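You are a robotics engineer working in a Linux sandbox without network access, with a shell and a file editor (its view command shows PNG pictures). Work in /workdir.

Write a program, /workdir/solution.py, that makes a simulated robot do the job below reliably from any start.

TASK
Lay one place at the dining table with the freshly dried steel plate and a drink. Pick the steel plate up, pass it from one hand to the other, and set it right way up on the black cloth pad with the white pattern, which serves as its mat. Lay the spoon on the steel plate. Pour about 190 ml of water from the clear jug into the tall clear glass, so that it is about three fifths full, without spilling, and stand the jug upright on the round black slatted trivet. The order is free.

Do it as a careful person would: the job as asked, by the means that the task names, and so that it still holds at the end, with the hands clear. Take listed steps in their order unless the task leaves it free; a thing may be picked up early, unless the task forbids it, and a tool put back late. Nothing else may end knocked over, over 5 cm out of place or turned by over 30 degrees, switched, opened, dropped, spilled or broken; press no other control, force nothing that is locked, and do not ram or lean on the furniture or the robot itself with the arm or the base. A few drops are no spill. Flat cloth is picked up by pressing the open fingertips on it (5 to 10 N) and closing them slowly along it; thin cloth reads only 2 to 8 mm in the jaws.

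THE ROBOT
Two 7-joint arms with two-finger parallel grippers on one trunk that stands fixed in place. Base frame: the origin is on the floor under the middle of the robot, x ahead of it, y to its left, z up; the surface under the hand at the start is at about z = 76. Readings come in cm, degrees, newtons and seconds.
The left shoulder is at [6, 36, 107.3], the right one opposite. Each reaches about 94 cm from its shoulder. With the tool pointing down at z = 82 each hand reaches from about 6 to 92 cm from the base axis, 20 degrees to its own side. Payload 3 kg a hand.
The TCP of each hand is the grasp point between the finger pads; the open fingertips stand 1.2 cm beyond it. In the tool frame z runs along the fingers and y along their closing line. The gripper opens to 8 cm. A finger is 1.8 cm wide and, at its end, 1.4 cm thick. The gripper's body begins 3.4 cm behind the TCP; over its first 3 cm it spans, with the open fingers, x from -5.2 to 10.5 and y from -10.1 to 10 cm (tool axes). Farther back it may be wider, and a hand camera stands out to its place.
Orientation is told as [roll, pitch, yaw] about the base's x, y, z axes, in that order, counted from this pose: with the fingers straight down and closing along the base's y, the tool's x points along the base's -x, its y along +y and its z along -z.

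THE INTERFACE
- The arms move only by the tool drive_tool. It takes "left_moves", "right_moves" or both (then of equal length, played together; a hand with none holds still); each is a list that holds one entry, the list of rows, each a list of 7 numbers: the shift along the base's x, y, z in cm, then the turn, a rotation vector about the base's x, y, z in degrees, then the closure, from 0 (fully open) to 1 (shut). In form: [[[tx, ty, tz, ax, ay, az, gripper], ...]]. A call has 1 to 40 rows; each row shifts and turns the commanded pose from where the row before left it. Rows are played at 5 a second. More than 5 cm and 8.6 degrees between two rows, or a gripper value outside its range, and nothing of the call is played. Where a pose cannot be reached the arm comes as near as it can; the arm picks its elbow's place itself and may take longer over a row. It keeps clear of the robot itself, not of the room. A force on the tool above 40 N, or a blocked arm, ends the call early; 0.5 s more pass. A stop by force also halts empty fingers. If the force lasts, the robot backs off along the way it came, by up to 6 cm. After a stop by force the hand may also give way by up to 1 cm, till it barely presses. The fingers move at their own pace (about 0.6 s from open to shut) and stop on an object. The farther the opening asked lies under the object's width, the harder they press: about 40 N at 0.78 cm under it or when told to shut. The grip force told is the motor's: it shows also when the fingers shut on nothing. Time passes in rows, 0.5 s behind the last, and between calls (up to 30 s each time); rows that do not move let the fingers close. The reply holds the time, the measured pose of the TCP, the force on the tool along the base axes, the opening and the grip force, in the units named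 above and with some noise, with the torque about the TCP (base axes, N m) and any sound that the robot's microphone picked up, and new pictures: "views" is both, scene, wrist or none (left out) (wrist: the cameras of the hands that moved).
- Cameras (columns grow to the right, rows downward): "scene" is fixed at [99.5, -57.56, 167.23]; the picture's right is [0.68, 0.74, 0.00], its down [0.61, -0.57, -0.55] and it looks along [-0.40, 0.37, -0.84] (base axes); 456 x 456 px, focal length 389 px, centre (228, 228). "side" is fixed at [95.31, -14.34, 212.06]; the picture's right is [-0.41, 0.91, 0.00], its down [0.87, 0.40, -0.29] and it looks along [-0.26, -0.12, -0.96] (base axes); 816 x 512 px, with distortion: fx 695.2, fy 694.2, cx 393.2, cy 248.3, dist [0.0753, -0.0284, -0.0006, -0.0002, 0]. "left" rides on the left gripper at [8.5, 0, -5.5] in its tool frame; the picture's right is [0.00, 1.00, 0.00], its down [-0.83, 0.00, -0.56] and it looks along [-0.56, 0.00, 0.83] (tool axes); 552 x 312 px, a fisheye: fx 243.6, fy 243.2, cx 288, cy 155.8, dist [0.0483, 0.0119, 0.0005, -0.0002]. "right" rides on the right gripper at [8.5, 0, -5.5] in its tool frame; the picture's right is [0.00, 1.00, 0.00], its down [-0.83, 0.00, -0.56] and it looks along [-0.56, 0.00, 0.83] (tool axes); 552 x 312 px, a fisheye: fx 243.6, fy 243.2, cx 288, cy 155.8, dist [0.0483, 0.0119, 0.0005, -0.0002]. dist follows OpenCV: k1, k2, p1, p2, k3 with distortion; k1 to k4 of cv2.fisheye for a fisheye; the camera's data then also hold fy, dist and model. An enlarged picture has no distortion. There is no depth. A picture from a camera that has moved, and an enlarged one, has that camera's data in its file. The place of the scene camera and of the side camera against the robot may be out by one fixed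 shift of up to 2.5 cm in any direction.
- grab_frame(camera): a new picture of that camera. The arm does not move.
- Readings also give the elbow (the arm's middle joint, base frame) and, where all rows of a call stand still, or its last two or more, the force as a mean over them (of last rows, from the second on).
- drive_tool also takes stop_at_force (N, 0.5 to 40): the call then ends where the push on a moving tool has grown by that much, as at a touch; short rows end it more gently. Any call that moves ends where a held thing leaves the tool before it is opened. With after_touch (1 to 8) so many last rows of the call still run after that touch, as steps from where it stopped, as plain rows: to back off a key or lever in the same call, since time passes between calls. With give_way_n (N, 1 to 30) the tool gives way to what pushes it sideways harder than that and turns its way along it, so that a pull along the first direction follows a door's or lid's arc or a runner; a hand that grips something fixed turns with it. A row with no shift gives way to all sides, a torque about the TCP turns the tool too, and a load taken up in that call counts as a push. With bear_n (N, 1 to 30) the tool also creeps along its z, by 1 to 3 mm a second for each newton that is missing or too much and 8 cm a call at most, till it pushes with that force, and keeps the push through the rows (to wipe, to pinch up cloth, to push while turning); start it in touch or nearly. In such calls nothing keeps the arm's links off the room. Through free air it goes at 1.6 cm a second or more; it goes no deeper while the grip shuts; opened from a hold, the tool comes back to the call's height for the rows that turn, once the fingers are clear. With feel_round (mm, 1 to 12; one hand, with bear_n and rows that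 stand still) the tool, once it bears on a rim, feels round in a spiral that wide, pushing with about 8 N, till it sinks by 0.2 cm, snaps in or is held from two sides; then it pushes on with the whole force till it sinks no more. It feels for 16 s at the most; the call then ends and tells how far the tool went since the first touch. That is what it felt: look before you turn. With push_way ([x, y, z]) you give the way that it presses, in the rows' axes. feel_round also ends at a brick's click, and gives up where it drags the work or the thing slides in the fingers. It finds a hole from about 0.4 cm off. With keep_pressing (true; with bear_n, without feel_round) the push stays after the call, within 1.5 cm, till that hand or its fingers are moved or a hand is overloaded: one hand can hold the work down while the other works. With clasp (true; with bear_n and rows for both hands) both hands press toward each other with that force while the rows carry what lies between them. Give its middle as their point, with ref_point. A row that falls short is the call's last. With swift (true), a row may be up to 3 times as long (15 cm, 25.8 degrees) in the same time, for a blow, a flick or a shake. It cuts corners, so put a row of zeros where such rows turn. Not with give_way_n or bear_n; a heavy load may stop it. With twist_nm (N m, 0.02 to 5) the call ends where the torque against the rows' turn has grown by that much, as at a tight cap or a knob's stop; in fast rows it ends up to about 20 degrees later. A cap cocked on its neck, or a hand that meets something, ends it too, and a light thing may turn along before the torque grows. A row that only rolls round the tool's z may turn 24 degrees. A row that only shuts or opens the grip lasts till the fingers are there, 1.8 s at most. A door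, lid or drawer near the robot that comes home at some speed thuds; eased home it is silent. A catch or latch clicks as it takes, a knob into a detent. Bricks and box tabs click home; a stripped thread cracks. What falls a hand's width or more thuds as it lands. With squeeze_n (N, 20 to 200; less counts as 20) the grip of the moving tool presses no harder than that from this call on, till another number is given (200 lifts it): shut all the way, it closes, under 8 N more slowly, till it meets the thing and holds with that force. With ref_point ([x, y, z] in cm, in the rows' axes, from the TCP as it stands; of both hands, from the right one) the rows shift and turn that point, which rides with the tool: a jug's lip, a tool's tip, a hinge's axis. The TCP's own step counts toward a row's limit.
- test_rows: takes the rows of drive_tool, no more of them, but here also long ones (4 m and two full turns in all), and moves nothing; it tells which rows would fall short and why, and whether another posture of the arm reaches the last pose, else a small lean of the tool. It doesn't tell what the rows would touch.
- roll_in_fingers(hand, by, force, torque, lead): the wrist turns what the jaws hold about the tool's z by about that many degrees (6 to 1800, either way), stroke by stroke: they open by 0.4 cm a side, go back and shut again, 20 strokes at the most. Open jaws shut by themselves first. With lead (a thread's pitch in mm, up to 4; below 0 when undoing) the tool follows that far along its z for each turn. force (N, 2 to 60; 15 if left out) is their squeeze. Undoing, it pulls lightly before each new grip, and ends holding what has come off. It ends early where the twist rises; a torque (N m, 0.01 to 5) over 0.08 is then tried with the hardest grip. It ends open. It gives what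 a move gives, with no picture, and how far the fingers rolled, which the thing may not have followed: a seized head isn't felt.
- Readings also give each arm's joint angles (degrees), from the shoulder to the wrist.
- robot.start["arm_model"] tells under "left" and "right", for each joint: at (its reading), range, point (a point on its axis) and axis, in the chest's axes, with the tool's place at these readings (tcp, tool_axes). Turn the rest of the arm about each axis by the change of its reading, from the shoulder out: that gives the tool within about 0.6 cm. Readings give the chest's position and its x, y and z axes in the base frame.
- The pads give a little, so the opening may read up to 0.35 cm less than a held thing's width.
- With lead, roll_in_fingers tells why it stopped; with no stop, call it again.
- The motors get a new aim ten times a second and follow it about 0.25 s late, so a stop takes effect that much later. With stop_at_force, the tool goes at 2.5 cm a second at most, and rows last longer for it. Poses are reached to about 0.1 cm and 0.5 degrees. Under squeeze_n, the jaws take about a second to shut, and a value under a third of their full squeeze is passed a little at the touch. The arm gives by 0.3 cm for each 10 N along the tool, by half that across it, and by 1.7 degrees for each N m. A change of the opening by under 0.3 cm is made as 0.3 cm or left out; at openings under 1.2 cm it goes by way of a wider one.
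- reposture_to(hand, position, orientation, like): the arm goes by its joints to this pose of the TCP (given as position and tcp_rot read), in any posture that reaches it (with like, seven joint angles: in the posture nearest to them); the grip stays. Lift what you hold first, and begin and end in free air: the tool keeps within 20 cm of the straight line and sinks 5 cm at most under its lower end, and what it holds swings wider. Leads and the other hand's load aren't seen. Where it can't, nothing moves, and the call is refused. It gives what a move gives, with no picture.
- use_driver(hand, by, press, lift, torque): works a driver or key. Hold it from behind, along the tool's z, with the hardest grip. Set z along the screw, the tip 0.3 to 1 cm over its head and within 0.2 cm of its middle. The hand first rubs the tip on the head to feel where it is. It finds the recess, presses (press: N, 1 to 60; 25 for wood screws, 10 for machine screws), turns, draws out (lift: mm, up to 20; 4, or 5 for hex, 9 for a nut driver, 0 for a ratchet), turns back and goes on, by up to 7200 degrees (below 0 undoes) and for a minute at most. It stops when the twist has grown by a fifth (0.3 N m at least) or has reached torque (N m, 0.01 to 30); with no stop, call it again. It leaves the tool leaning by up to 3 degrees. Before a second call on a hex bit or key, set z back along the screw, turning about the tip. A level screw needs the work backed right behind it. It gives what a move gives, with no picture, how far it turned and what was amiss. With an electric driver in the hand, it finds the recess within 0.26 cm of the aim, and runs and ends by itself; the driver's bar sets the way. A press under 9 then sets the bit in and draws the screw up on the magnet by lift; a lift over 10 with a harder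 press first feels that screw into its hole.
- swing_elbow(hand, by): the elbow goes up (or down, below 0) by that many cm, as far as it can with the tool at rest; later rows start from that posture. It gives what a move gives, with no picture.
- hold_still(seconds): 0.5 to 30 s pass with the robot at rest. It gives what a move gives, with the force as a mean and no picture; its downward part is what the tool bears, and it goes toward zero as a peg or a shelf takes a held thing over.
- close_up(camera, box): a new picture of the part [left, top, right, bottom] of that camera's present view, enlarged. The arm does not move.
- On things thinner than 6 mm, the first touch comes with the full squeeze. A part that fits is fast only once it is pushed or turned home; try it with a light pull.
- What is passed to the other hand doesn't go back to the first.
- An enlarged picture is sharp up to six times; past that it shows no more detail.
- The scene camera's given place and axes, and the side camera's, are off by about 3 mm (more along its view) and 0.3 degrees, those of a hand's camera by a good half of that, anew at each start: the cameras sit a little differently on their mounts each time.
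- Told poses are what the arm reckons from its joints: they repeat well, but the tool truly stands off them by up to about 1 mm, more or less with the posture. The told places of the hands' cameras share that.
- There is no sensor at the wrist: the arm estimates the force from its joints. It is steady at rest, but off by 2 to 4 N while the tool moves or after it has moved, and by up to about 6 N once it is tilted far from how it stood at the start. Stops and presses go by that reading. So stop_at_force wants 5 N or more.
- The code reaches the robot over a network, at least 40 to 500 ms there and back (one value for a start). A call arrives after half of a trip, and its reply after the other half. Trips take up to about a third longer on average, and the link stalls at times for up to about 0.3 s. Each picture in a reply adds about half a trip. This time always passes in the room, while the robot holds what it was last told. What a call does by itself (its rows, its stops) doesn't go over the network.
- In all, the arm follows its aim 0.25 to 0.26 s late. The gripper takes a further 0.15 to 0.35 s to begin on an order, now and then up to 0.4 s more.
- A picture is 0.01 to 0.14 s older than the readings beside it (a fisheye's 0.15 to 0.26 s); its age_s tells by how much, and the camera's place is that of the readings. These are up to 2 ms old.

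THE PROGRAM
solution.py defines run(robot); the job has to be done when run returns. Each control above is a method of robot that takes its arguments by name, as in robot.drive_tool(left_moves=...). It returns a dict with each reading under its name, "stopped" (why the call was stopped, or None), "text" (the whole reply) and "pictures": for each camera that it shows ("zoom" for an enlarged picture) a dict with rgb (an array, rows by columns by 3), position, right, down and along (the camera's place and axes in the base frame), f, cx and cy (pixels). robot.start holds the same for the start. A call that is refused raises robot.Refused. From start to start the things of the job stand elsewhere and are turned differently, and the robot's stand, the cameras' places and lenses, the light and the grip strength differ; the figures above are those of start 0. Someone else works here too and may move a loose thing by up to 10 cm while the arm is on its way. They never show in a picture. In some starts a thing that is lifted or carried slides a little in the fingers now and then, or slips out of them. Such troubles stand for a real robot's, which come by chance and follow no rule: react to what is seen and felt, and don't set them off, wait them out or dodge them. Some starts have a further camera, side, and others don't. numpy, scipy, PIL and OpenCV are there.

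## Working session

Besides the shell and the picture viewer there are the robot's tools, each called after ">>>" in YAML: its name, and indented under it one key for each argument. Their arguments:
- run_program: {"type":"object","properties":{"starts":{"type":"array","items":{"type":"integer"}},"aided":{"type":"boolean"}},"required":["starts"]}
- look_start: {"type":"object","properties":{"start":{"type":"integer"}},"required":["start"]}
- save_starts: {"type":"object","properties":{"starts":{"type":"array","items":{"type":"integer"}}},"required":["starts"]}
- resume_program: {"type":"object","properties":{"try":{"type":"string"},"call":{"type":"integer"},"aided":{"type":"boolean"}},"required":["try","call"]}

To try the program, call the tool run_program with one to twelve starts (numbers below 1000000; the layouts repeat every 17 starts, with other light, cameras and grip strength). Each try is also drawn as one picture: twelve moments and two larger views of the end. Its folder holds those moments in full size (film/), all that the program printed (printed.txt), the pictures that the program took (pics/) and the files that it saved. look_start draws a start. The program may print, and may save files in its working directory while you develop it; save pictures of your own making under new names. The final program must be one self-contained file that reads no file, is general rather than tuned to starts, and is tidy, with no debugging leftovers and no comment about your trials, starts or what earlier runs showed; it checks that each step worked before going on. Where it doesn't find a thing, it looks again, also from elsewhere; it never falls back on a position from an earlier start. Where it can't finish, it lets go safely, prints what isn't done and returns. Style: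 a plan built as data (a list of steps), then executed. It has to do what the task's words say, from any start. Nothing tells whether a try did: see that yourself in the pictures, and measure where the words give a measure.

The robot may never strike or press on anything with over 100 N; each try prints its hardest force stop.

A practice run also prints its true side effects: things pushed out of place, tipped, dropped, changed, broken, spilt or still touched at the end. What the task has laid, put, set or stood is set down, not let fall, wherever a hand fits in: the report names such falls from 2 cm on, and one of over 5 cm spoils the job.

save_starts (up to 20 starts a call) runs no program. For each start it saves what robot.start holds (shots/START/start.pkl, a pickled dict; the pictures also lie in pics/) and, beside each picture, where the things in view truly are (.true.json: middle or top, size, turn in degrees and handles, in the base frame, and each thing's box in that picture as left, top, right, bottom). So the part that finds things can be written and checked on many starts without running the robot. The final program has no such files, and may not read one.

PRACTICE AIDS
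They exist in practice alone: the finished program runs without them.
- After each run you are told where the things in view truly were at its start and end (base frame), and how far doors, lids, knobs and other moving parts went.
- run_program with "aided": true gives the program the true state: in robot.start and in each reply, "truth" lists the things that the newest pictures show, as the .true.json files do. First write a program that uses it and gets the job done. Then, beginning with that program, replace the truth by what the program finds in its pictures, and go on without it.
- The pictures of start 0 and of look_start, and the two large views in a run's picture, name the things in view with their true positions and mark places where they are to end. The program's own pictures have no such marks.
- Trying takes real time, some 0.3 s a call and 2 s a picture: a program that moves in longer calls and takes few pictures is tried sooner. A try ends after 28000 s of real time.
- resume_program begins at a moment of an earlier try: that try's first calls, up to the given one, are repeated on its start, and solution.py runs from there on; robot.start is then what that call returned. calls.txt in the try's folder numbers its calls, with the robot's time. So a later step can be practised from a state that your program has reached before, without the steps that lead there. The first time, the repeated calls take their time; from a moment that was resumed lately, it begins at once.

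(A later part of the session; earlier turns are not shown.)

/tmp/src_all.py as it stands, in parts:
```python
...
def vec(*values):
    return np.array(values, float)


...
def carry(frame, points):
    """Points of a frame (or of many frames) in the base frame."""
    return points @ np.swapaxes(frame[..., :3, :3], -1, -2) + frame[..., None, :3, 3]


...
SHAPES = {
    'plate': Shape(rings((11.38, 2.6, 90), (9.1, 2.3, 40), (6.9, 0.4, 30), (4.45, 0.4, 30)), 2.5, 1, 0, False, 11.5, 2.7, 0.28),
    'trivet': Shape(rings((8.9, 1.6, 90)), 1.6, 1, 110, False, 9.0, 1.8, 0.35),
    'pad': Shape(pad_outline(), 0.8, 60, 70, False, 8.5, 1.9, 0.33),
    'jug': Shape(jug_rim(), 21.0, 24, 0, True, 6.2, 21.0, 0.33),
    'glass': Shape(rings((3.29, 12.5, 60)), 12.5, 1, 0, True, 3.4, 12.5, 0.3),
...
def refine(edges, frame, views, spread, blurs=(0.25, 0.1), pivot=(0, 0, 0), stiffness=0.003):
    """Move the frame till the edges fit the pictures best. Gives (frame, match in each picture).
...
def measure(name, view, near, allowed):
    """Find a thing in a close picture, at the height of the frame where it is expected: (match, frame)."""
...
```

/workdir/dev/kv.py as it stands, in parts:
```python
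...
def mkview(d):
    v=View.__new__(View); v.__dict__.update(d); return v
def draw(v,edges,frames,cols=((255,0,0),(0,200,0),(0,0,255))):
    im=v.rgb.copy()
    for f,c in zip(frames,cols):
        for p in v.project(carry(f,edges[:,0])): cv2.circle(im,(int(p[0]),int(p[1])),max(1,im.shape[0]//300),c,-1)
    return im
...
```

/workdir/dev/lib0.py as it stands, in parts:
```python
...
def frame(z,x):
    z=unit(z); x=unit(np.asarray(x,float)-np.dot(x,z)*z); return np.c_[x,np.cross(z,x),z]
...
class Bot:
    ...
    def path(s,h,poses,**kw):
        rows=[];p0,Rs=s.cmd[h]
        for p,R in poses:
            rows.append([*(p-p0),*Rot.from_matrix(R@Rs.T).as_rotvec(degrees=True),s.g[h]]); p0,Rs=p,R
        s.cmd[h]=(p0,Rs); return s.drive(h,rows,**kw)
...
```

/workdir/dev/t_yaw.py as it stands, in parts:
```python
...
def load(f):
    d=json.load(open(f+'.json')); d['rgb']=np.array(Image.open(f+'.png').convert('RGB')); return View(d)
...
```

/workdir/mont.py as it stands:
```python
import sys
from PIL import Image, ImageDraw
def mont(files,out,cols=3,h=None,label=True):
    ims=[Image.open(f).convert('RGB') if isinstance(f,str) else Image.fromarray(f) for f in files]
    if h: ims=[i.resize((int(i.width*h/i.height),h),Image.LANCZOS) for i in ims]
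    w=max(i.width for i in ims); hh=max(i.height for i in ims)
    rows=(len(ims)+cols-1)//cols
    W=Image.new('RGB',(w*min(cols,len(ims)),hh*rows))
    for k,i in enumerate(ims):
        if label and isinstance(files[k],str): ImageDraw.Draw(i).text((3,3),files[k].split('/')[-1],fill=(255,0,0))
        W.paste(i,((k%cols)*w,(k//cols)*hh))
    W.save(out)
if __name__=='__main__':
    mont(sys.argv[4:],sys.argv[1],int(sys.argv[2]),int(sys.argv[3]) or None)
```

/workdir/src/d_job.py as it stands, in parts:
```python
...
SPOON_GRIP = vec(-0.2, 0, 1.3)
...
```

```bash
cd /workdir; grep -v " water " runs/030_start37/log.txt | cut -c1-190 | sed -n '36,190p'
```

```text
[67]   refine [0.21, 0.34] shift [-0.3 -0.5 -0.1] turn [ 0.1 -0.2 -0. ]
[67]   refine [0.22, 0.32] shift [-0.  -0.3  1.5] turn [0.1 8.6 0. ]
[67]   refine [0.22, 0.31] shift [ 0.2 -0.3  3.1] turn [ 0.1 18.6  0. ]
[67]   refine [0.11, 0.03] shift [0.4 0.3 0. ] turn [ 0.4 -1.   0. ]
[67]  in hand plate True w 0.31 err [-0.3  0.3  0.1] tilt 8.0/8 yaw -90/-170.0
[68]   held plate right err(tool) [0.4 0.2 0.2] w 0.31 tilt 8/8 yaw -90/-170.0
[70]   grip left 1 w 0.22 F 36.1 [ 0.7  2.3 -2.7] z 98.8
[71]   held plate left err(tool) [ 0.4  0.  -0.3] w 0.22 tilt 9/8 yaw 90/-170.0
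[71]   grip right 0.4 w 4.79 F 0.1 [-1.1 -0.5 -2.2] z 95.7
[74]   grip right 0 w 8.01 F 0.1 [-0.8 -0.8 -0.7] z 108.0
[74] INJ G
[80]   grip left 1 w 0.22 F 21.8 [-0.4  3.1 -2.8] z 85.1
[81]   held plate left err(tool) [0.5 5.3 1.5] w 1.23 tilt 34/3 yaw 45/145.0
[82]   grip left 0.4 w 4.79 F 0.5 [0.5 1.2 0.1] z 81.0
[85]   grip left 0 w 8.01 F 0.1 [-0.6  0.8 -1.3] z 108.0
[91]  measure plate 0.39 [38.2 -7.4 77.8] yaw 0 err [ 0.  -0.6] yaw 0.0 true z 78.8 tilt 12
[91] == pick_plate t 162.0 cpu 16
[97]  measure plate 0.48 [38.1 -6.9 77.8] yaw 0 err [-0.1 -0.1] yaw 0.0 true z 78.8 tilt 12
[98]   grip left 0.2 w 6.41 F 0.1 [-0.1 -1.   1.4] z 111.8
[101]  way the plate left (80, -1) merit 3.1 of 18 [-35. -47.  63. 137.  61.  75. -10.]
[104]   refine [0.38] shift [-0.1 -0.2  0.2] turn [-1.8  0.5  0. ]
[105]   text drive_tool ["stopped in row 18 (left hand): the force on the tool changed by as much as was asked; the commanded pose now lies on the row's line, as far along as the tool got"]
[105] TROUBLE the left hand was stopped: stopped in row 18 (left hand): the force on the tool changed by as much as was asked; the commanded pose now lies on the row's line, as far along as 
[107]   grip left 0.4 w 4.79 F 0.1 [ 1.2 -0.6  1.3] z 78.6
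[110]   grip left 0 w 8.01 F 0.0 [ 0.1 -0.5  1.2] z 108.0
[110] == pick_plate t 195.9 cpu 17
[114]  measure plate 0.46 [38.1 -6.9 77.8] yaw 0 err [-0.1 -0.1] yaw 0.0 true z 78.8 tilt 12
[115]   grip left 0.2 w 6.41 F 0.1 [ 0.3 -0.6 -0.4] z 111.8
[118]  way the plate left (100, -1) merit 3.0 of 18 [-24. -50.  58. 143.  61.  71.  12.]
[121]   refine [0.34] shift [-0.1 -0.3  0.2] turn [-2.2 -0.1 -0. ]
[122]   text drive_tool ["stopped in row 18 (left hand): the force on the tool changed by as much as was asked; the commanded pose now lies on the row's line, as far along as the tool got"]
[122] TROUBLE the left hand was stopped: stopped in row 18 (left hand): the force on the tool changed by as much as was asked; the commanded pose now lies on the row's line, as far along as 
[124]   grip left 0.4 w 4.79 F 0.0 [0.1 0.4 3. ] z 78.7
[127]   grip left 0 w 8.01 F 0.1 [ 0.9 -1.1  0.8] z 107.9
[127] == pick_plate t 224.4 cpu 18
[131]  measure plate 0.46 [38.1 -6.9 77.8] yaw 0 err [-0.1 -0.1] yaw 0.0 true z 78.8 tilt 12
[132]   grip left 0.2 w 6.41 F 0.0 [ 0.6 -1.1  1.2] z 111.8
[135]  way the plate left (60, -1) merit 2.5 of 19 [-43. -41.  69. 129.  57.  75. -29.]
[138]   refine [0.37] shift [-0.2 -0.1  0.2] turn [-2.2 -0.1  0. ]
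[139]   text drive_tool ["stopped in row 19 (left hand): the force on the tool changed by as much as was asked; the commanded pose now lies on the row's line, as far along as the tool got"]
[139] TROUBLE the left hand was stopped: stopped in row 19 (left hand): the force on the tool changed by as much as was asked; the commanded pose now lies on the row's line, as far along as 
[141]   grip left 0.4 w 4.79 F 0.0 [-1.1 -0.1  1.9] z 78.6
[144]   grip left 0 w 8.01 F 0.0 [-0.4  1.   1.6] z 108.0
[144] == pick_plate t 252.7 cpu 19
[148]  measure plate 0.46 [38.1 -6.8 77.8] yaw 0 err [-0.1 -0. ] yaw 0.0 true z 78.8 tilt 12
[149]   grip left 0.2 w 6.41 F 0.1 [-0.7 -0.5  1.1] z 111.9
[152]  way the plate left (40, -1) merit 2.0 of 19 [-56. -48.  76. 120.  62.  84. -50.]
[155]   refine [0.31] shift [-0.1 -0.1  0.1] turn [-2.5  0.1 -0. ]
[156]   text drive_tool ["stopped in row 19 (left hand): the force on the tool changed by as much as was asked; the commanded pose now lies on the row's line, as far along as the tool got"]
[156] TROUBLE the left hand was stopped: stopped in row 19 (left hand): the force on the tool changed by as much as was asked; the commanded pose now lies on the row's line, as far along as 
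[158]   grip left 0.4 w 4.82 F 0.1 [0.3 0.3 1.7] z 78.5
[161]   grip left 0 w 8.01 F 0.0 [-0.1  0.5  0.9] z 107.9
[161] == pick_plate t 281.2 cpu 19
[165]  measure plate 0.47 [38.1 -6.8 77.8] yaw 0 err [-0.1 -0. ] yaw 0.0 true z 78.8 tilt 12
[166]   grip left 0.2 w 6.41 F 0.2 [0.2 0.4 1. ] z 111.8
[169]  way the plate left (0, -1) merit 1.5 of 20 [-68. -44.  89. 103.  56.  86. -80.]
[172]   refine [0.27] shift [ 0.2 -0.4 -0. ] turn [-2.6  0.6  0. ]
[174]   grip left 1 w 2.38 F 19.4 [0.1 0.6 3.7] z 79.4
[178]   grip left 1 w 0.31 F 36.3 [0.2 0.8 0.4] z 82.4
[179]   held plate left err(tool) [ 0.3 -0.1 -0.2] w 0.31 tilt 20/20 yaw 3/148.0
[181]   refine [0.08] shift [ 0.2  0.1 -1.7] turn [ 0.3 -9.2  0. ]
[181]   refine [0.26] shift [ 0.3 -0.2 -1.8] turn [ 0.4 -9.6  0. ]
[181]   refine [0.26] shift [ 0.1  0.1 -0.1] turn [ 0.1 -0.2 -0. ]
[181]   refine [0.26] shift [-0.1 -0.   1.6] turn [0.3 9.5 0. ]
[181]   refine [0.07] shift [ 0.  -0.3 -0.3] turn [ 0.5 -1.8  0. ]
[181]   refine [0.08] shift [-0.4  0.1  0.2] turn [ 0.6  0.7 -0. ]
[181]  in hand plate True w 0.31 err [0.1 0.4 0. ] tilt 20.4/20 yaw 3/148.0
[181] == set_plate t 314.0 cpu 21
[186]  measure pad 0.47 [ 40.2 -13.7  76. ] yaw 1 err [ 0.2 -0. ] yaw 0.0 true z 76.9 tilt 0
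[190]   refine [0.31, 0.26] shift [ 1.  -0.2 -3.3] turn [  0.  -19.5  -0. ]
[190]   refine [0.31, 0.26] shift [ 0.3 -0.2 -1.7] turn [ 0.  -9.6 -0. ]
[190]   refine [0.31, 0.27] shift [-0.1 -0.3 -0.1] turn [0.  0.3 0. ]
[190]   refine [0.31, 0.27] shift [-0.2 -0.3  1.6] turn [ 0.1 10.   0. ]
[190]   refine [0.13, 0.09] shift [0.1 0.7 1.5] turn [1.2 9.8 0. ]
[190]   refine [0.05, 0.08] shift [0.2 0.8 0.6] turn [ 1.   2.7 -0. ]
[190]  in hand plate True w 0.28 err [0.  0.2 0. ] tilt 20.1/20 yaw 3/148.0
[195]   grip left 1 w 0.31 F 21.9 [ 2.   0.1 -1.5] z 84.2
[197]   grip left 0.4 w 4.76 F 0.1 [1.1 1.1 0.7] z 81.0
[200]   grip left 0 w 7.98 F 0.1 [-0.5 -1.6  0.5] z 108.0
[206]  measure plate 0.52 [ 38.2 -13.3  77.8] yaw 0 err [0.1 0.1] yaw 0.0 true z 79.2 tilt 1
[206] == pick_spoon t 367.4 cpu 26
[210]  measure spoon 0.45 [60.   2.9 76. ] yaw -90 err [-0.  -0.1] yaw 0.3 true z 76.8 tilt 0
[211]   grip right 0.6 w 3.22 F 0.1 [-1.1 -0.6 -1.3] z 111.8
[214]  way the spoon right (1, 30) merit 11.0 of 9 [ 22.  22.  17.  92.  -7.  67. -50.]
[217]  measure spoon 0.46 [60.  3. 76.] yaw -90 err [-0.  0.] yaw 0.3 true z 76.8 tilt 0
[220]   grip right 1 w 0.73 F 36.1 [-3.1  0.5  1.7] z 77.2
[221]   held spoon right err(tool) [-0.   0.1  0. ] w 0.73 tilt 0/1 yaw -90/-90.0
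[222]   held spoon right err(tool) [ 2.5 -0.  -9.7] w 0.0 tilt 0/9 yaw -90/-90.0
[222]   text drive_tool ['stopped in row 5 (right hand): the held thing left the tool; the commanded pose is now the measured one']
[222] TROUBLE the right hand was stopped: stopped in row 5 (right hand): the held thing left the tool; the commanded pose is now the measured one
[224]   grip right 0.65 w 2.8 F 0.0 [ 1.   2.4 -2.2] z 87.9
[227]   grip right 0 w 8.01 F 0.0 [ 0.5 -0.4 -0.6] z 108.0
[227] == pick_spoon t 405.1 cpu 30
[231]  measure spoon 0.43 [60.   5.5 76. ] yaw -91 err [ 0.1 -0. ] yaw -1.3 true z 77.7 tilt 9
[232]   grip right 0.6 w 3.19 F 0.1 [-0.2 -0.7 -1.1] z 111.7
[235]  way the spoon right (1, 300) merit 10.8 of 9 [ 21.  26.  20.  87. -10.  69. -45.]
[238]  measure spoon 0.45 [59.8  5.6 76. ] yaw -90 err [-0.1  0.1] yaw 0.1 true z 77.7 tilt 9
[241]   grip right 1 w 0.0 F 27.7 [-0.7  0.7  1. ] z 77.3
[241] TROUBLE the fingers missed the spoon
[243]   grip right 0.65 w 2.8 F 0.0 [-0.8  0.7  1. ] z 77.3
[246]   grip right 0 w 8.01 F 0.1 [-2.7  1.   0.1] z 108.0
[246] == pick_spoon t 439.5 cpu 34
[250]  measure spoon 0.43 [60.1  5.5 76. ] yaw -91 err [0.2 0. ] yaw -1.3 true z 77.7 tilt 9
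[251]   grip right 0.6 w 3.19 F 0.0 [ 1.   1.3 -0.7] z 111.8
[254]  way the spoon right (1, 150) merit 10.6 of 9 [ 25.  26.  16.  87.  -7.  69. -47.]
[257]  measure spoon 0.45 [59.8  5.6 76. ] yaw -90 err [-0.1  0.1] yaw 0.1 true z 77.7 tilt 9
[260]   grip right 1 w 0.0 F 28.1 [-1.   1.4  1.8] z 77.2
[260] TROUBLE the fingers missed the spoon
[262]   grip right 0.65 w 2.8 F 0.0 [-1.2  1.6  1.5] z 77.2
[265]   grip right 0 w 7.98 F 0.0 [-1.3 -0.1 -3.1] z 108.1
[265] == pick_spoon t 474.0 cpu 38
[269]  measure spoon 0.42 [60.   5.5 76. ] yaw -91 err [ 0.1 -0. ] yaw -1.4 true z 77.7 tilt 9
[270]   grip right 0.6 w 3.25 F 0.1 [-0.8  1.  -1.6] z 111.8
[273]  way the spoon right (1, 180) merit 10.5 of 9 [ 25.  25.  15.  87.  -7.  69. -47.]
[276]  measure spoon 0.45 [59.8  5.6 76. ] yaw -90 err [-0.1  0.1] yaw 0.2 true z 77.7 tilt 9
[279]   grip right 1 w 0.0 F 25.1 [-0.8  1.8  0.3] z 77.2
[279] TROUBLE the fingers missed the spoon
[281]   grip right 0.65 w 2.8 F 0.0 [-0.8  1.8  0.3] z 77.2
[284]   grip right 0 w 8.01 F 0.2 [-0.8  1.5 -1.1] z 108.0
[284] == pick_spoon t 508.4 cpu 42
[288]  measure spoon 0.42 [60.1  5.5 76. ] yaw -91 err [ 0.2 -0. ] yaw -1.4 true z 77.7 tilt 9
[289]   grip right 0.6 w 3.19 F 0.1 [ 0.  -0.1 -1.1] z 111.8
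[292]  way the spoon right (1, 210) merit 10.4 of 9 [ 25.  26.  16.  87.  -7.  68. -47.]
[295]  measure spoon 0.45 [59.8  5.6 76. ] yaw -90 err [-0.1  0.1] yaw 0.1 true z 77.7 tilt 9
[298]   grip right 1 w 0.0 F 27.5 [-0.   0.3  2.1] z 77.2
[298] TROUBLE the fingers missed the spoon
[300]   grip right 0.65 w 2.8 F 0.1 [-0.   0.3  2. ] z 77.2
[303]   grip right 0 w 7.95 F 0.0 [ 0.4  0.4 -1.9] z 108.1
[303] == pick_spoon t 542.9 cpu 47
[307]  measure spoon 0.43 [60.1  5.5 76. ] yaw -91 err [ 0.2 -0. ] yaw -1.4 true z 77.7 tilt 9
[308]   grip right 0.6 w 3.22 F 0.0 [-0.5  0.8 -0.9] z 111.8
[311]  way the spoon right (1, 270) merit 8.7 of 9 [ 25.  26.  15.  87.  -7.  69. -46.]
[314]  measure spoon 0.45 [59.8  5.6 76. ] yaw -90 err [-0.1  0.1] yaw 0.1 true z 77.7 tilt 9
[317]   grip right 1 w 0.0 F 27.2 [-1.7 -0.6  0.3] z 77.3
[317] TROUBLE the fingers missed the spoon
[319]   grip right 0.65 w 2.8 F 0.1 [-1.8 -0.7  0.3] z 77.3
[322]   grip right 0 w 8.01 F 0.2 [-1.2 -0.3  0.7] z 108.0
[322] == pick_jug t 578.2 cpu 51
[326]  measure glass 0.60 [ 53.5 -16.8  76. ] yaw 0 err [0.1 0. ] yaw 0.0 true z 82.3 tilt 0
[330]  measure trivet 0.68 [ 69. -11.  76.] yaw 0 err [ 0. -0.] yaw 0.0 true z 76.9 tilt 0
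[334]  measure jug 0.68 [ 68.1 -45.1  76. ] yaw -91 err [0.1 0.1] yaw -1.1 true z 86.5 tilt 0
[339]  way turn the jug right -60 merit 10.0 of 5 [ -16.   16.    1.   93.   -0.   72. -104.]
[340]   grip right 0.35 w 5.21 F 0.0 [-1.2  2.3 -0.8] z 110.5
[342]   refine [0.47] shift [-0.1 -0.1  0. ] turn [0. 0. 0.]
[344]   grip right 1 w 2.16 F 35.8 [-1.4 -0.9 -0.1] z 94.5
[346]   grip right 0.35 w 5.18 F 0.1 [ 0.5 -1.   0.3] z 94.4
[349]   grip right 0 w 7.98 F 0.1 [-0.1  0.3 -1.1] z 108.0
[353]  measure jug 0.62 [ 68.2 -45.1  76. ] yaw -151 err [0.2 0.1] yaw -0.6 true z 86.5 tilt 0
[358]  way turn the jug right -60 merit 10.4 of 5 [  1.   3. -14. 110.   1.  67. -43.]
[359]   grip right 0.35 w 5.18 F 0.0 [-2.   1.4 -0.1] z 110.5
[361]   refine [0.5] shift [ 0.  -0.1  0. ] turn [ 0.   0.  -0.3]
[363]   grip right 1 w 2.21 F 36.6 [-1.5 -0.1 -0.6] z 94.5
[365]   grip right 0.35 w 5.21 F 0.0 [-2.9 -1.1 -1.4] z 94.5
[368]   grip right 0 w 8.01 F 0.1 [-3.3  1.7 -1.7] z 108.0
[372]  measure jug 0.65 [ 68.3 -44.9  76. ] yaw 150 err [0.1 0. ] yaw -0.9 true z 86.5 tilt 0
```

View /workdir/runs/030_start37/film.png

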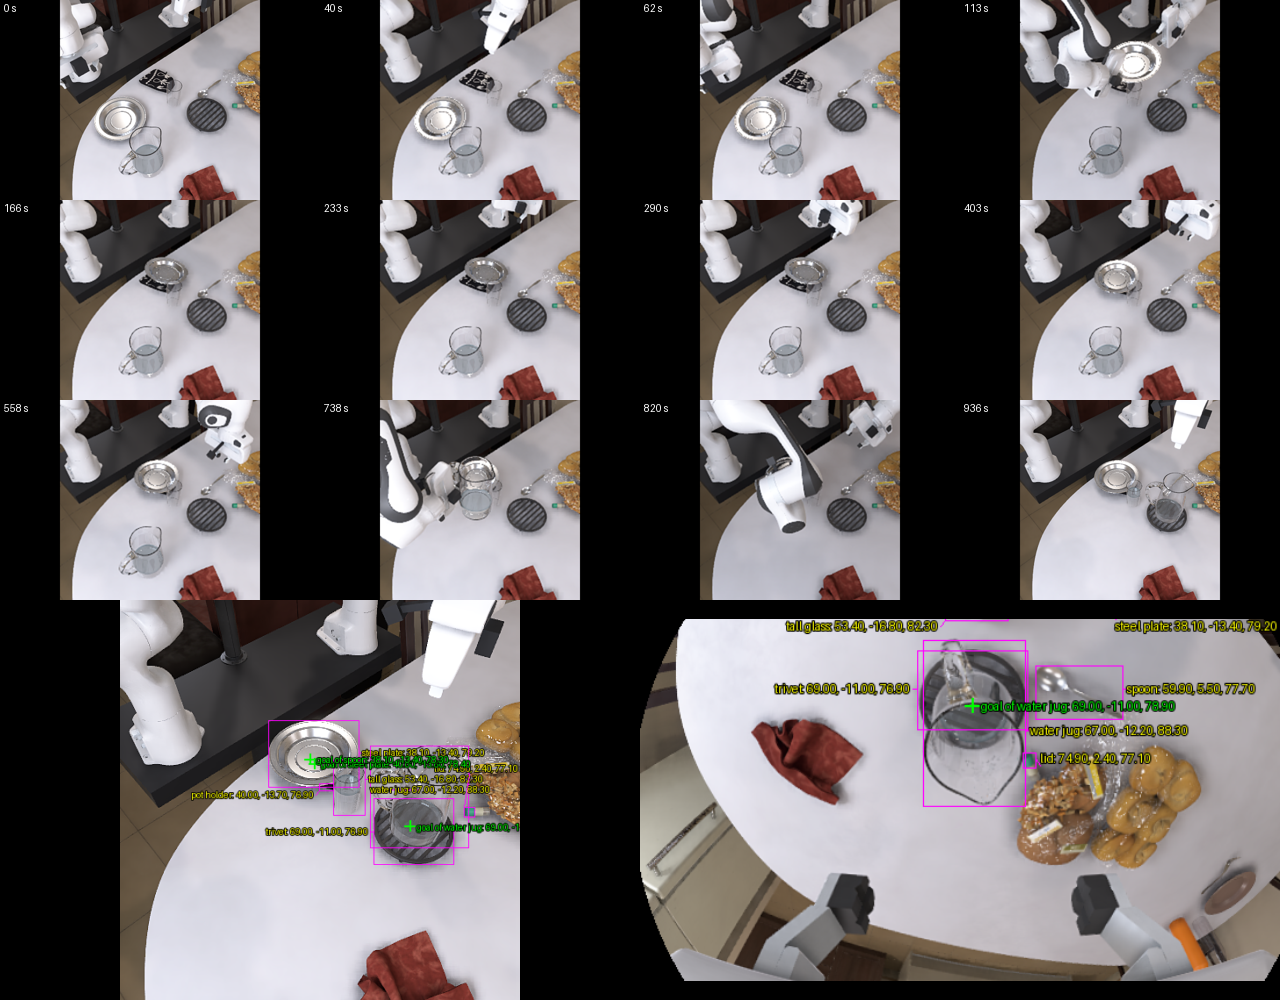

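```bash
cd /workdir; grep -v " water \|refine" runs/030_start45/log.txt | cut -c1-190 | sed -n '14,75p'; echo; grep -v " water \|refine" runs/030_start49/log.txt | cut -c1-190 | sed -n '22,50p'; sed -n '55,75p' runs/030_start45/calls.txt | cut -c1-300; cat dev/kv.py
```

```text
[53]   grip right 1 w 0.36 F 31.1 [-1.  -1.7 -0.9] z 81.3
[54]   held plate right err(tool) [-0.4  0.1 -0.3] w 0.33 tilt 16/18 yaw -80/-2.0
[56]  in hand plate True w 0.33 err [-0.2 -0.3  0.1] tilt 17.5/18 yaw -80/-2.0
[56] == pass_plate t 75.0 cpu 11
[57]   held plate right err(tool) [ 0.2  5.  -3.3] w 0.33 tilt 8/28 yaw -90/-10.0
[59]  in hand plate True w 0.33 err [-0.5 -0.3  0.1] tilt 27.5/28 yaw -90/-10.0
[60]   held plate right err(tool) [ 0.5 -0.1 -0.3] w 0.33 tilt 27/28 yaw -90/-10.0
[60]   grip left 0.3 w 5.6 F 0.1 [2.5 0.1 1.6] z 120.0
[60] TROUBLE there is no free way to take the plate
[62] == pass_plate t 91.9 cpu 12
[65]  in hand plate True w 0.22 err [-0.5  0.1 -1.2] tilt 3.0/6 yaw -90/-12.0
[66]   held plate right err(tool) [ 0.5 -1.3  0.1] w 0.22 tilt 3/6 yaw -90/-12.0
[66]   grip left 0.3 w 5.6 F 0.0 [ 2.5 -0.2  1.7] z 120.0
[69]  way take the plate left (180, -1, 90) merit 11.1 of 5 [-23.  -7.  28. 147.  91.  85. -48.]
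[73]  in hand plate True w 0.22 err [-0.1  0.2 -0.2] tilt 6.6/6 yaw -91/-12.0
[74]   held plate right err(tool) [ 0.1 -0.3  0.2] w 0.22 tilt 7/6 yaw -91/-12.0
[76]   grip left 1 w 0.22 F 31.0 [ 2.9  0.1 -1.6] z 98.2
[77]   held plate left err(tool) [ 0.1 -0.   0. ] w 0.22 tilt 7/7 yaw 90/-12.0
[77]   grip right 0.4 w 4.78 F 0.0 [-3.2 -2.   2.4] z 96.1
[80]   grip right 0 w 7.98 F 0.0 [-3.9 -2.8  2.4] z 108.0
[80] INJ F
[82]   held plate left err(tool) [-0.1 -8.3 -2.9] w 4.02 tilt 7/2 yaw 90/38.0
[82]   grip left 0.5 w 4.02 F 0.0 [ 1.1 -0.7 -1.1] z 90.1
[83]   held plate left err(tool) [-0.  -8.4 -4.9] w 4.02 tilt 7/2 yaw 90/38.0
[84]   grip left 1 w 0.0 F 23.1 [ 2.1 -0.8 -1.9] z 90.5
[84] == set_plate t 130.8 cpu 17
[85]   held plate left err(tool) [  0.1 -14.5  -6.3] w 0.0 tilt 7/2 yaw 90/38.0
[89]  measure pad 0.04 [ 35.4 -13.8  76. ] yaw -125 err [-8.  -5.6] yaw 0.0 true z 76.9 tilt 0
[109]  measure pad 0.13 [83.4 -1.4 76. ] yaw 7 err [40.   6.8] yaw 0.0 true z 76.9 tilt 0
[113]  measure pad 0.17 [ 87.4 -15.4  76. ] yaw 174 err [44.  -7.2] yaw 0.0 true z 76.9 tilt 0
[117]  measure pad 0.12 [ 95.1 -26.9  76. ] yaw 64 err [ 51.7 -18.7] yaw 0.0 true z 76.9 tilt 0
[133]  measure pad 0.21 [85.  -0.7 76. ] yaw -8 err [41.6  7.5] yaw 0.0 true z 76.9 tilt 0
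[137]  measure pad 0.18 [ 87.6 -15.2  76. ] yaw 175 err [44.2 -7. ] yaw 0.0 true z 76.9 tilt 0
[141]  measure pad 0.09 [34.6 28.5 76. ] yaw -119 err [-8.8 36.7] yaw 0.0 true z 76.9 tilt 0
[141] TROUBLE the pad was not found
[143]   grip left 0.4 w 4.77 F 0.1 [ 2.8 -1.1 -1.8] z 96.9
[146]   grip left 0 w 7.97 F 0.1 [ 3.  -0.5 -2.2] z 108.0
[146] == pick_plate t 217.3 cpu 33
[152]  measure plate 0.53 [47.1 -8.2 77.8] yaw 0 err [0.1 0.3] yaw 0.0 true z 79.1 tilt 2
[153]   grip left 0.2 w 6.37 F 0.1 [ 1.5 -0.1 -0.1] z 111.9
[156]  way the plate left (100, -1) merit 6.9 of 27 [-49. -47.  72. 122.  52.  78.  14.]
[161]   grip left 1 w 2.47 F 17.6 [ 1.4 -0.4  3.4] z 79.9
[165]   grip left 1 w 0.42 F 31.0 [ 1.9 -0.5 -2.2] z 83.0
[166]   held plate left err(tool) [0.2 0.8 0.6] w 0.42 tilt 16/10 yaw 100/39.0
[168]  in hand plate True w 0.42 err [-0.2  0.4  0.1] tilt 10.1/10 yaw 100/39.0
[168] == set_plate t 249.7 cpu 36
[169]   held plate left err(tool) [ 0.1  0.3 -0.3] w 0.42 tilt 10/10 yaw 100/39.0
[173]  measure pad 0.42 [43.3 -7.6 76. ] yaw 3 err [ 0.2 -0.3] yaw 0.0 true z 76.9 tilt 0
[177]  in hand plate True w 0.42 err [0.1 0.2 0. ] tilt 10.3/10 yaw 100/40.0
[181]   grip left 1 w 0.42 F 18.9 [ 1.4 -0.3 -1.9] z 84.0
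[183]   grip left 0.4 w 4.84 F 0.1 [ 1.7 -0.1 -0.5] z 80.7
[186]   grip left 0 w 8.0 F 0.1 [ 2.5  0.9 -1.2] z 107.8
[192]  measure plate 0.58 [43.3 -8.  77.8] yaw 0 err [0.1 0.2] yaw 0.0 true z 79.2 tilt 1
[192] == pick_spoon t 290.8 cpu 41
[196]  measure spoon 0.43 [65.1  8.1 76. ] yaw -90 err [0.1 0.1] yaw -0.1 true z 76.8 tilt 0
[199]   grip right 0.6 w 3.22 F 0.0 [-1.5 -0.1  0.4] z 118.1
[202]  way the spoon right (1, 0) merit 10.7 of 24 [ 38.  38.  -2.  66.   1.  77. -54.]
[205]  measure spoon 0.43 [65.2  7.8 76. ] yaw -90 err [ 0.2 -0.2] yaw 0.0 true z 76.8 tilt 0
[208]   grip right 1 w 0.72 F 31.0 [-0.7 -0.6  1.6] z 77.3
[209]   held spoon right err(tool) [ 0.2 -0.  -0.1] w 0.72 tilt 0/1 yaw -90/-91.0
[210] == lay_spoon t 322.6 cpu 45
[214]  measure plate 0.55 [43.3 -7.8 77.8] yaw 0 err [0.1 0.4] yaw 0.0 true z 79.2 tilt 1

[65]   grip right 1 w 0.31 F 22.7 [-0.2 -1.7  1.6] z 82.3
[67]   grip right 0.4 w 4.78 F 0.1 [ 0.3  2.1 -0.5] z 79.4
[68] !! MOVED plate [46.1, -48.7, 77.4] -> [46.6, -50.6, 78.4] -65.0 9 [40.03, 29.98, 120.01] [48.95, -60.09, 83.44]
[70]   grip right 0 w 8.0 F 0.0 [ 1.1  0.1 -1.5] z 108.0
[72] == pick_plate t 107.8 cpu 11
[76]  measure plate 0.56 [ 46.7 -51.   76. ] yaw 0 err [-0.  -0.3] yaw 0.0 true z 77.4 tilt 0
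[77]   grip right 0.2 w 6.4 F 0.0 [-0.3  0.2 -3.5] z 111.7
[80]  way the plate right (240, 1) merit 11.1 of 18 [-24. -21. -12. 139.   4.  62.  -7.]
[85]   grip right 1 w 2.47 F 19.4 [-1.1  0.4 -1.2] z 78.1
[89]   grip right 1 w 0.33 F 44.4 [-0.   1.2 -0.3] z 81.2
[90]   held plate right err(tool) [-0.1  0.6 -0.6] w 0.38 tilt 16/20 yaw -120/-62.0
[92]  in hand plate True w 0.38 err [-0.  -0.2 -0. ] tilt 20.7/20 yaw -120/-62.0
[92] == pass_plate t 136.0 cpu 13
[93]   held plate right err(tool) [-0.1  4.9 -3.2] w 0.22 tilt 8/26 yaw -90/-31.0
[95]  in hand plate True w 0.22 err [ 0.1 -0.5  0.1] tilt 25.3/26 yaw -90/-31.0
[96]   held plate right err(tool) [-0.1 -0.2 -0.5] w 0.22 tilt 25/26 yaw -90/-31.0
[96]   grip left 0.3 w 5.6 F 0.0 [0.1 0.5 1.1] z 120.0
[96] TROUBLE there is no free way to take the plate
[98] == pass_plate t 153.8 cpu 15
[101]  in hand plate True w 0.22 err [ 0.6 -0.5 -1.2] tilt 2.2/8 yaw -90/-34.0
[102]   held plate right err(tool) [-0.6 -1.2 -0.5] w 0.22 tilt 2/8 yaw -90/-34.0
[102]   grip left 0.3 w 5.6 F 0.1 [0.9 0.1 1.3] z 120.0
[105]  way take the plate left (180, -1, 90) merit 11.0 of 6 [-30. -14.  56. 136. 107.  72. -35.]
[109]  in hand plate True w 0.22 err [-0.  -0.1 -0.1] tilt 7.8/8 yaw -90/-34.0
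[110]   held plate right err(tool) [ 0.  -0.1 -0.1] w 0.22 tilt 8/8 yaw -90/-34.0
[112]   grip left 1 w 0.22 F 43.0 [ 3.1 -1.4  0.9] z 105.9
[113]   held plate left err(tool) [ 0.2 -0.1  0.1] w 0.22 tilt 8/8 yaw 90/-34.0
[113]   grip right 0.4 w 4.76 F 0.0 [ 0.3  2.1 -0.1] z 103.3
[116]   grip right 0 w 7.96 F 0.2 [-1.2  2.3 -0.8] z 108.0
55 75.0 s hold_still
56 75.1 s close_up
57 83.9 s drive_tool
58 85.0 s hold_still
59 85.1 s close_up
60 88.2 s drive_tool
61 89.5 s hold_still
62 91.9 s drive_tool
63 99.0 s drive_tool
64 100.1 s hold_still
65 100.2 s close_up
66 103.0 s drive_tool
67 105.8 s reposture_to
68 106.6 s drive_tool
69 106.7 s test_rows
70 107.8 s hold_still
71 107.9 s close_up
72 109.1 s hold_still
73 109.2 s close_up
74 113.1 s drive_tool
75 116.1 s drive_tool
"""kv.py files... : draw kept refine data (red = start, green = result)"""
import sys; sys.path.insert(0,'/workdir/dev'); sys.path.insert(0,'/workdir'); from ds import *
G=source(); globals().update(G)
from mont import mont
def mkview(d):
    v=View.__new__(View); v.__dict__.update(d); return v
def draw(v,edges,frames,cols=((255,0,0),(0,200,0),(0,0,255))):
    im=v.rgb.copy()
    for f,c in zip(frames,cols):
        for p in v.project(carry(f,edges[:,0])): cv2.circle(im,(int(p[0]),int(p[1])),max(1,im.shape[0]//300),c,-1)
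    return im
if __name__=='__main__':
    ims=[]
    for f in sys.argv[1:]:
        edges,frame,views,r,T=pickle.load(open(f,'rb'))
        ims+=[draw(mkview(v),edges,[frame,r[0]]) for v in views]
    mont(ims,'/tmp/v/a.png',min(4,len(ims)),400)
```

```bash
cd /workdir; cat > dev/t_spoon.py <<'EOF'
import sys; sys.path.insert(0,'/workdir/dev'); from kv import *
np.set_printoptions(suppress=True,precision=2,linewidth=200)
ims=[]
for d in sys.argv[1:]:
    M=[(f,pickle.load(open(f,'rb'))) for f in sorted(glob.glob(d+'/keep/*measure.pkl'))]
    M=[(f,m) for f,m in M if m[0]=='spoon']
    for (f0,m0),(f1,m1) in zip(M,M[1:]):
        v0,v1=mkview(m0[1]),mkview(m1[1])
        if v1.frame[2,3]>108 or v0.frame[2,3]<108: continue
        E=SHAPES['spoon'].edges; F=m1[3][1]; t=m1[4]['spoon']; out=[]
        for views in ([v1],[v0,v1]):
            r,mt=refine(E,F,views,(0.3,0.2,0.3,0,4,1),(0.4,0.2,0.1),(6,0,0))
            p=carry(r,SPOON_GRIP[None])[0]; out.append('z %.1f tilt %4.1f err %s m %s'%(p[2],np.degrees(np.arcsin(-r[2,0])),carry(r,vec(0,0,.8)[None])[0][:2]-t['centre'][:2],np.round(mt,2)))
        print(f1[-28:-12],'true z %.1f tilt %s |'%(t['centre'][2]+.5,t['tilt']),' | '.join(out))
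        if len(ims)<4 and t['tilt']>3: ims+=[draw(v,E,[F,r]) for v in (v0,v1)]
if ims: mont(ims,'/tmp/v/a.png',2,500)
EOF
python dev/t_spoon.py runs/030_start37 runs/028* runs/030_start4* runs/027*
```

```text
start37/keep/217 true z 77.3 tilt 0 | z 77.9 tilt  3.1 err [-0.05 -0.01] m [0.42] | z 77.7 tilt  0.8 err [-0.06 -0.02] m [0.44 0.42]
start37/keep/238 true z 78.2 tilt 9 | z 77.6 tilt  0.4 err [-0.07  0.08] m [0.41] | z 78.6 tilt  7.7 err [-0.07  0.01] m [0.38 0.42]
start37/keep/257 true z 78.2 tilt 9 | z 77.5 tilt -0.0 err [-0.06  0.11] m [0.42] | z 78.6 tilt  7.7 err [-0.05  0.03] m [0.39 0.42]
start37/keep/276 true z 78.2 tilt 9 | z 77.6 tilt  0.2 err [-0.08  0.08] m [0.41] | z 78.5 tilt  6.9 err [-0.07  0.01] m [0.38 0.42]
start37/keep/295 true z 78.2 tilt 9 | z 77.5 tilt  0.3 err [-0.07  0.11] m [0.41] | z 78.5 tilt  7.0 err [-0.06  0.02] m [0.37 0.41]
start37/keep/314 true z 78.2 tilt 9 | z 77.6 tilt  0.3 err [-0.07  0.08] m [0.41] | z 78.5 tilt  6.9 err [-0.06  0.  ] m [0.39 0.41]
start18/keep/110 true z 77.3 tilt 0 | z 77.8 tilt  2.1 err [-0.32 -0.32] m [0.41] | z 76.9 tilt -1.2 err [-0.31  0.12] m [0.43 0.34]
start19/keep/110 true z 77.3 tilt 0 | z 77.6 tilt  1.2 err [ 0.01 -0.04] m [0.42] | z 77.4 tilt  0.1 err [ 0.   -0.05] m [0.46 0.42]
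start20/keep/110 true z 77.3 tilt 0 | z 77.4 tilt -1.2 err [ 0.02 -0.38] m [0.41] | z 76.6 tilt -5.5 err [-0.02 -0.4 ] m [0.37 0.39]
start21/keep/110 true z 77.3 tilt 0 | z 77.9 tilt  2.3 err [-0.07 -0.24] m [0.39] | z 77.4 tilt -0.7 err [-0.08 -0.17] m [0.45 0.37]
start22/keep/110 true z 77.3 tilt 0 | z 77.2 tilt -3.9 err [ 0.18 -0.03] m [0.36] | z 78.0 tilt  2.4 err [ 0.17 -0.02] m [0.4  0.36]
start24/keep/110 true z 77.3 tilt 0 | z 77.0 tilt -4.1 err [ 0.04 -0.2 ] m [0.35] | z 77.7 tilt  1.6 err [ 0.02 -0.16] m [0.38 0.35]
start26/keep/110 true z 77.3 tilt 0 | z 77.9 tilt  3.2 err [ 0.1  -0.45] m [0.41] | z 76.7 tilt -4.2 err [ 0.14 -0.49] m [0.41 0.38]
start27/keep/110 true z 77.3 tilt 0 | z 77.2 tilt -1.3 err [ 0.25 -0.05] m [0.34] | z 77.3 tilt  0.4 err [ 0.23 -0.07] m [0.41 0.33]
start45/keep/205 true z 77.3 tilt 0 | z 77.4 tilt  0.8 err [ 0.18 -0.22] m [0.36] | z 76.8 tilt -2.1 err [ 0.18 -0.17] m [0.37 0.35]
start49/keep/224 true z 77.3 tilt 0 | z 77.6 tilt  1.4 err [ 0.09 -0.06] m [0.38] | z 77.4 tilt  0.0 err [ 0.07 -0.09] m [0.35 0.37]
```

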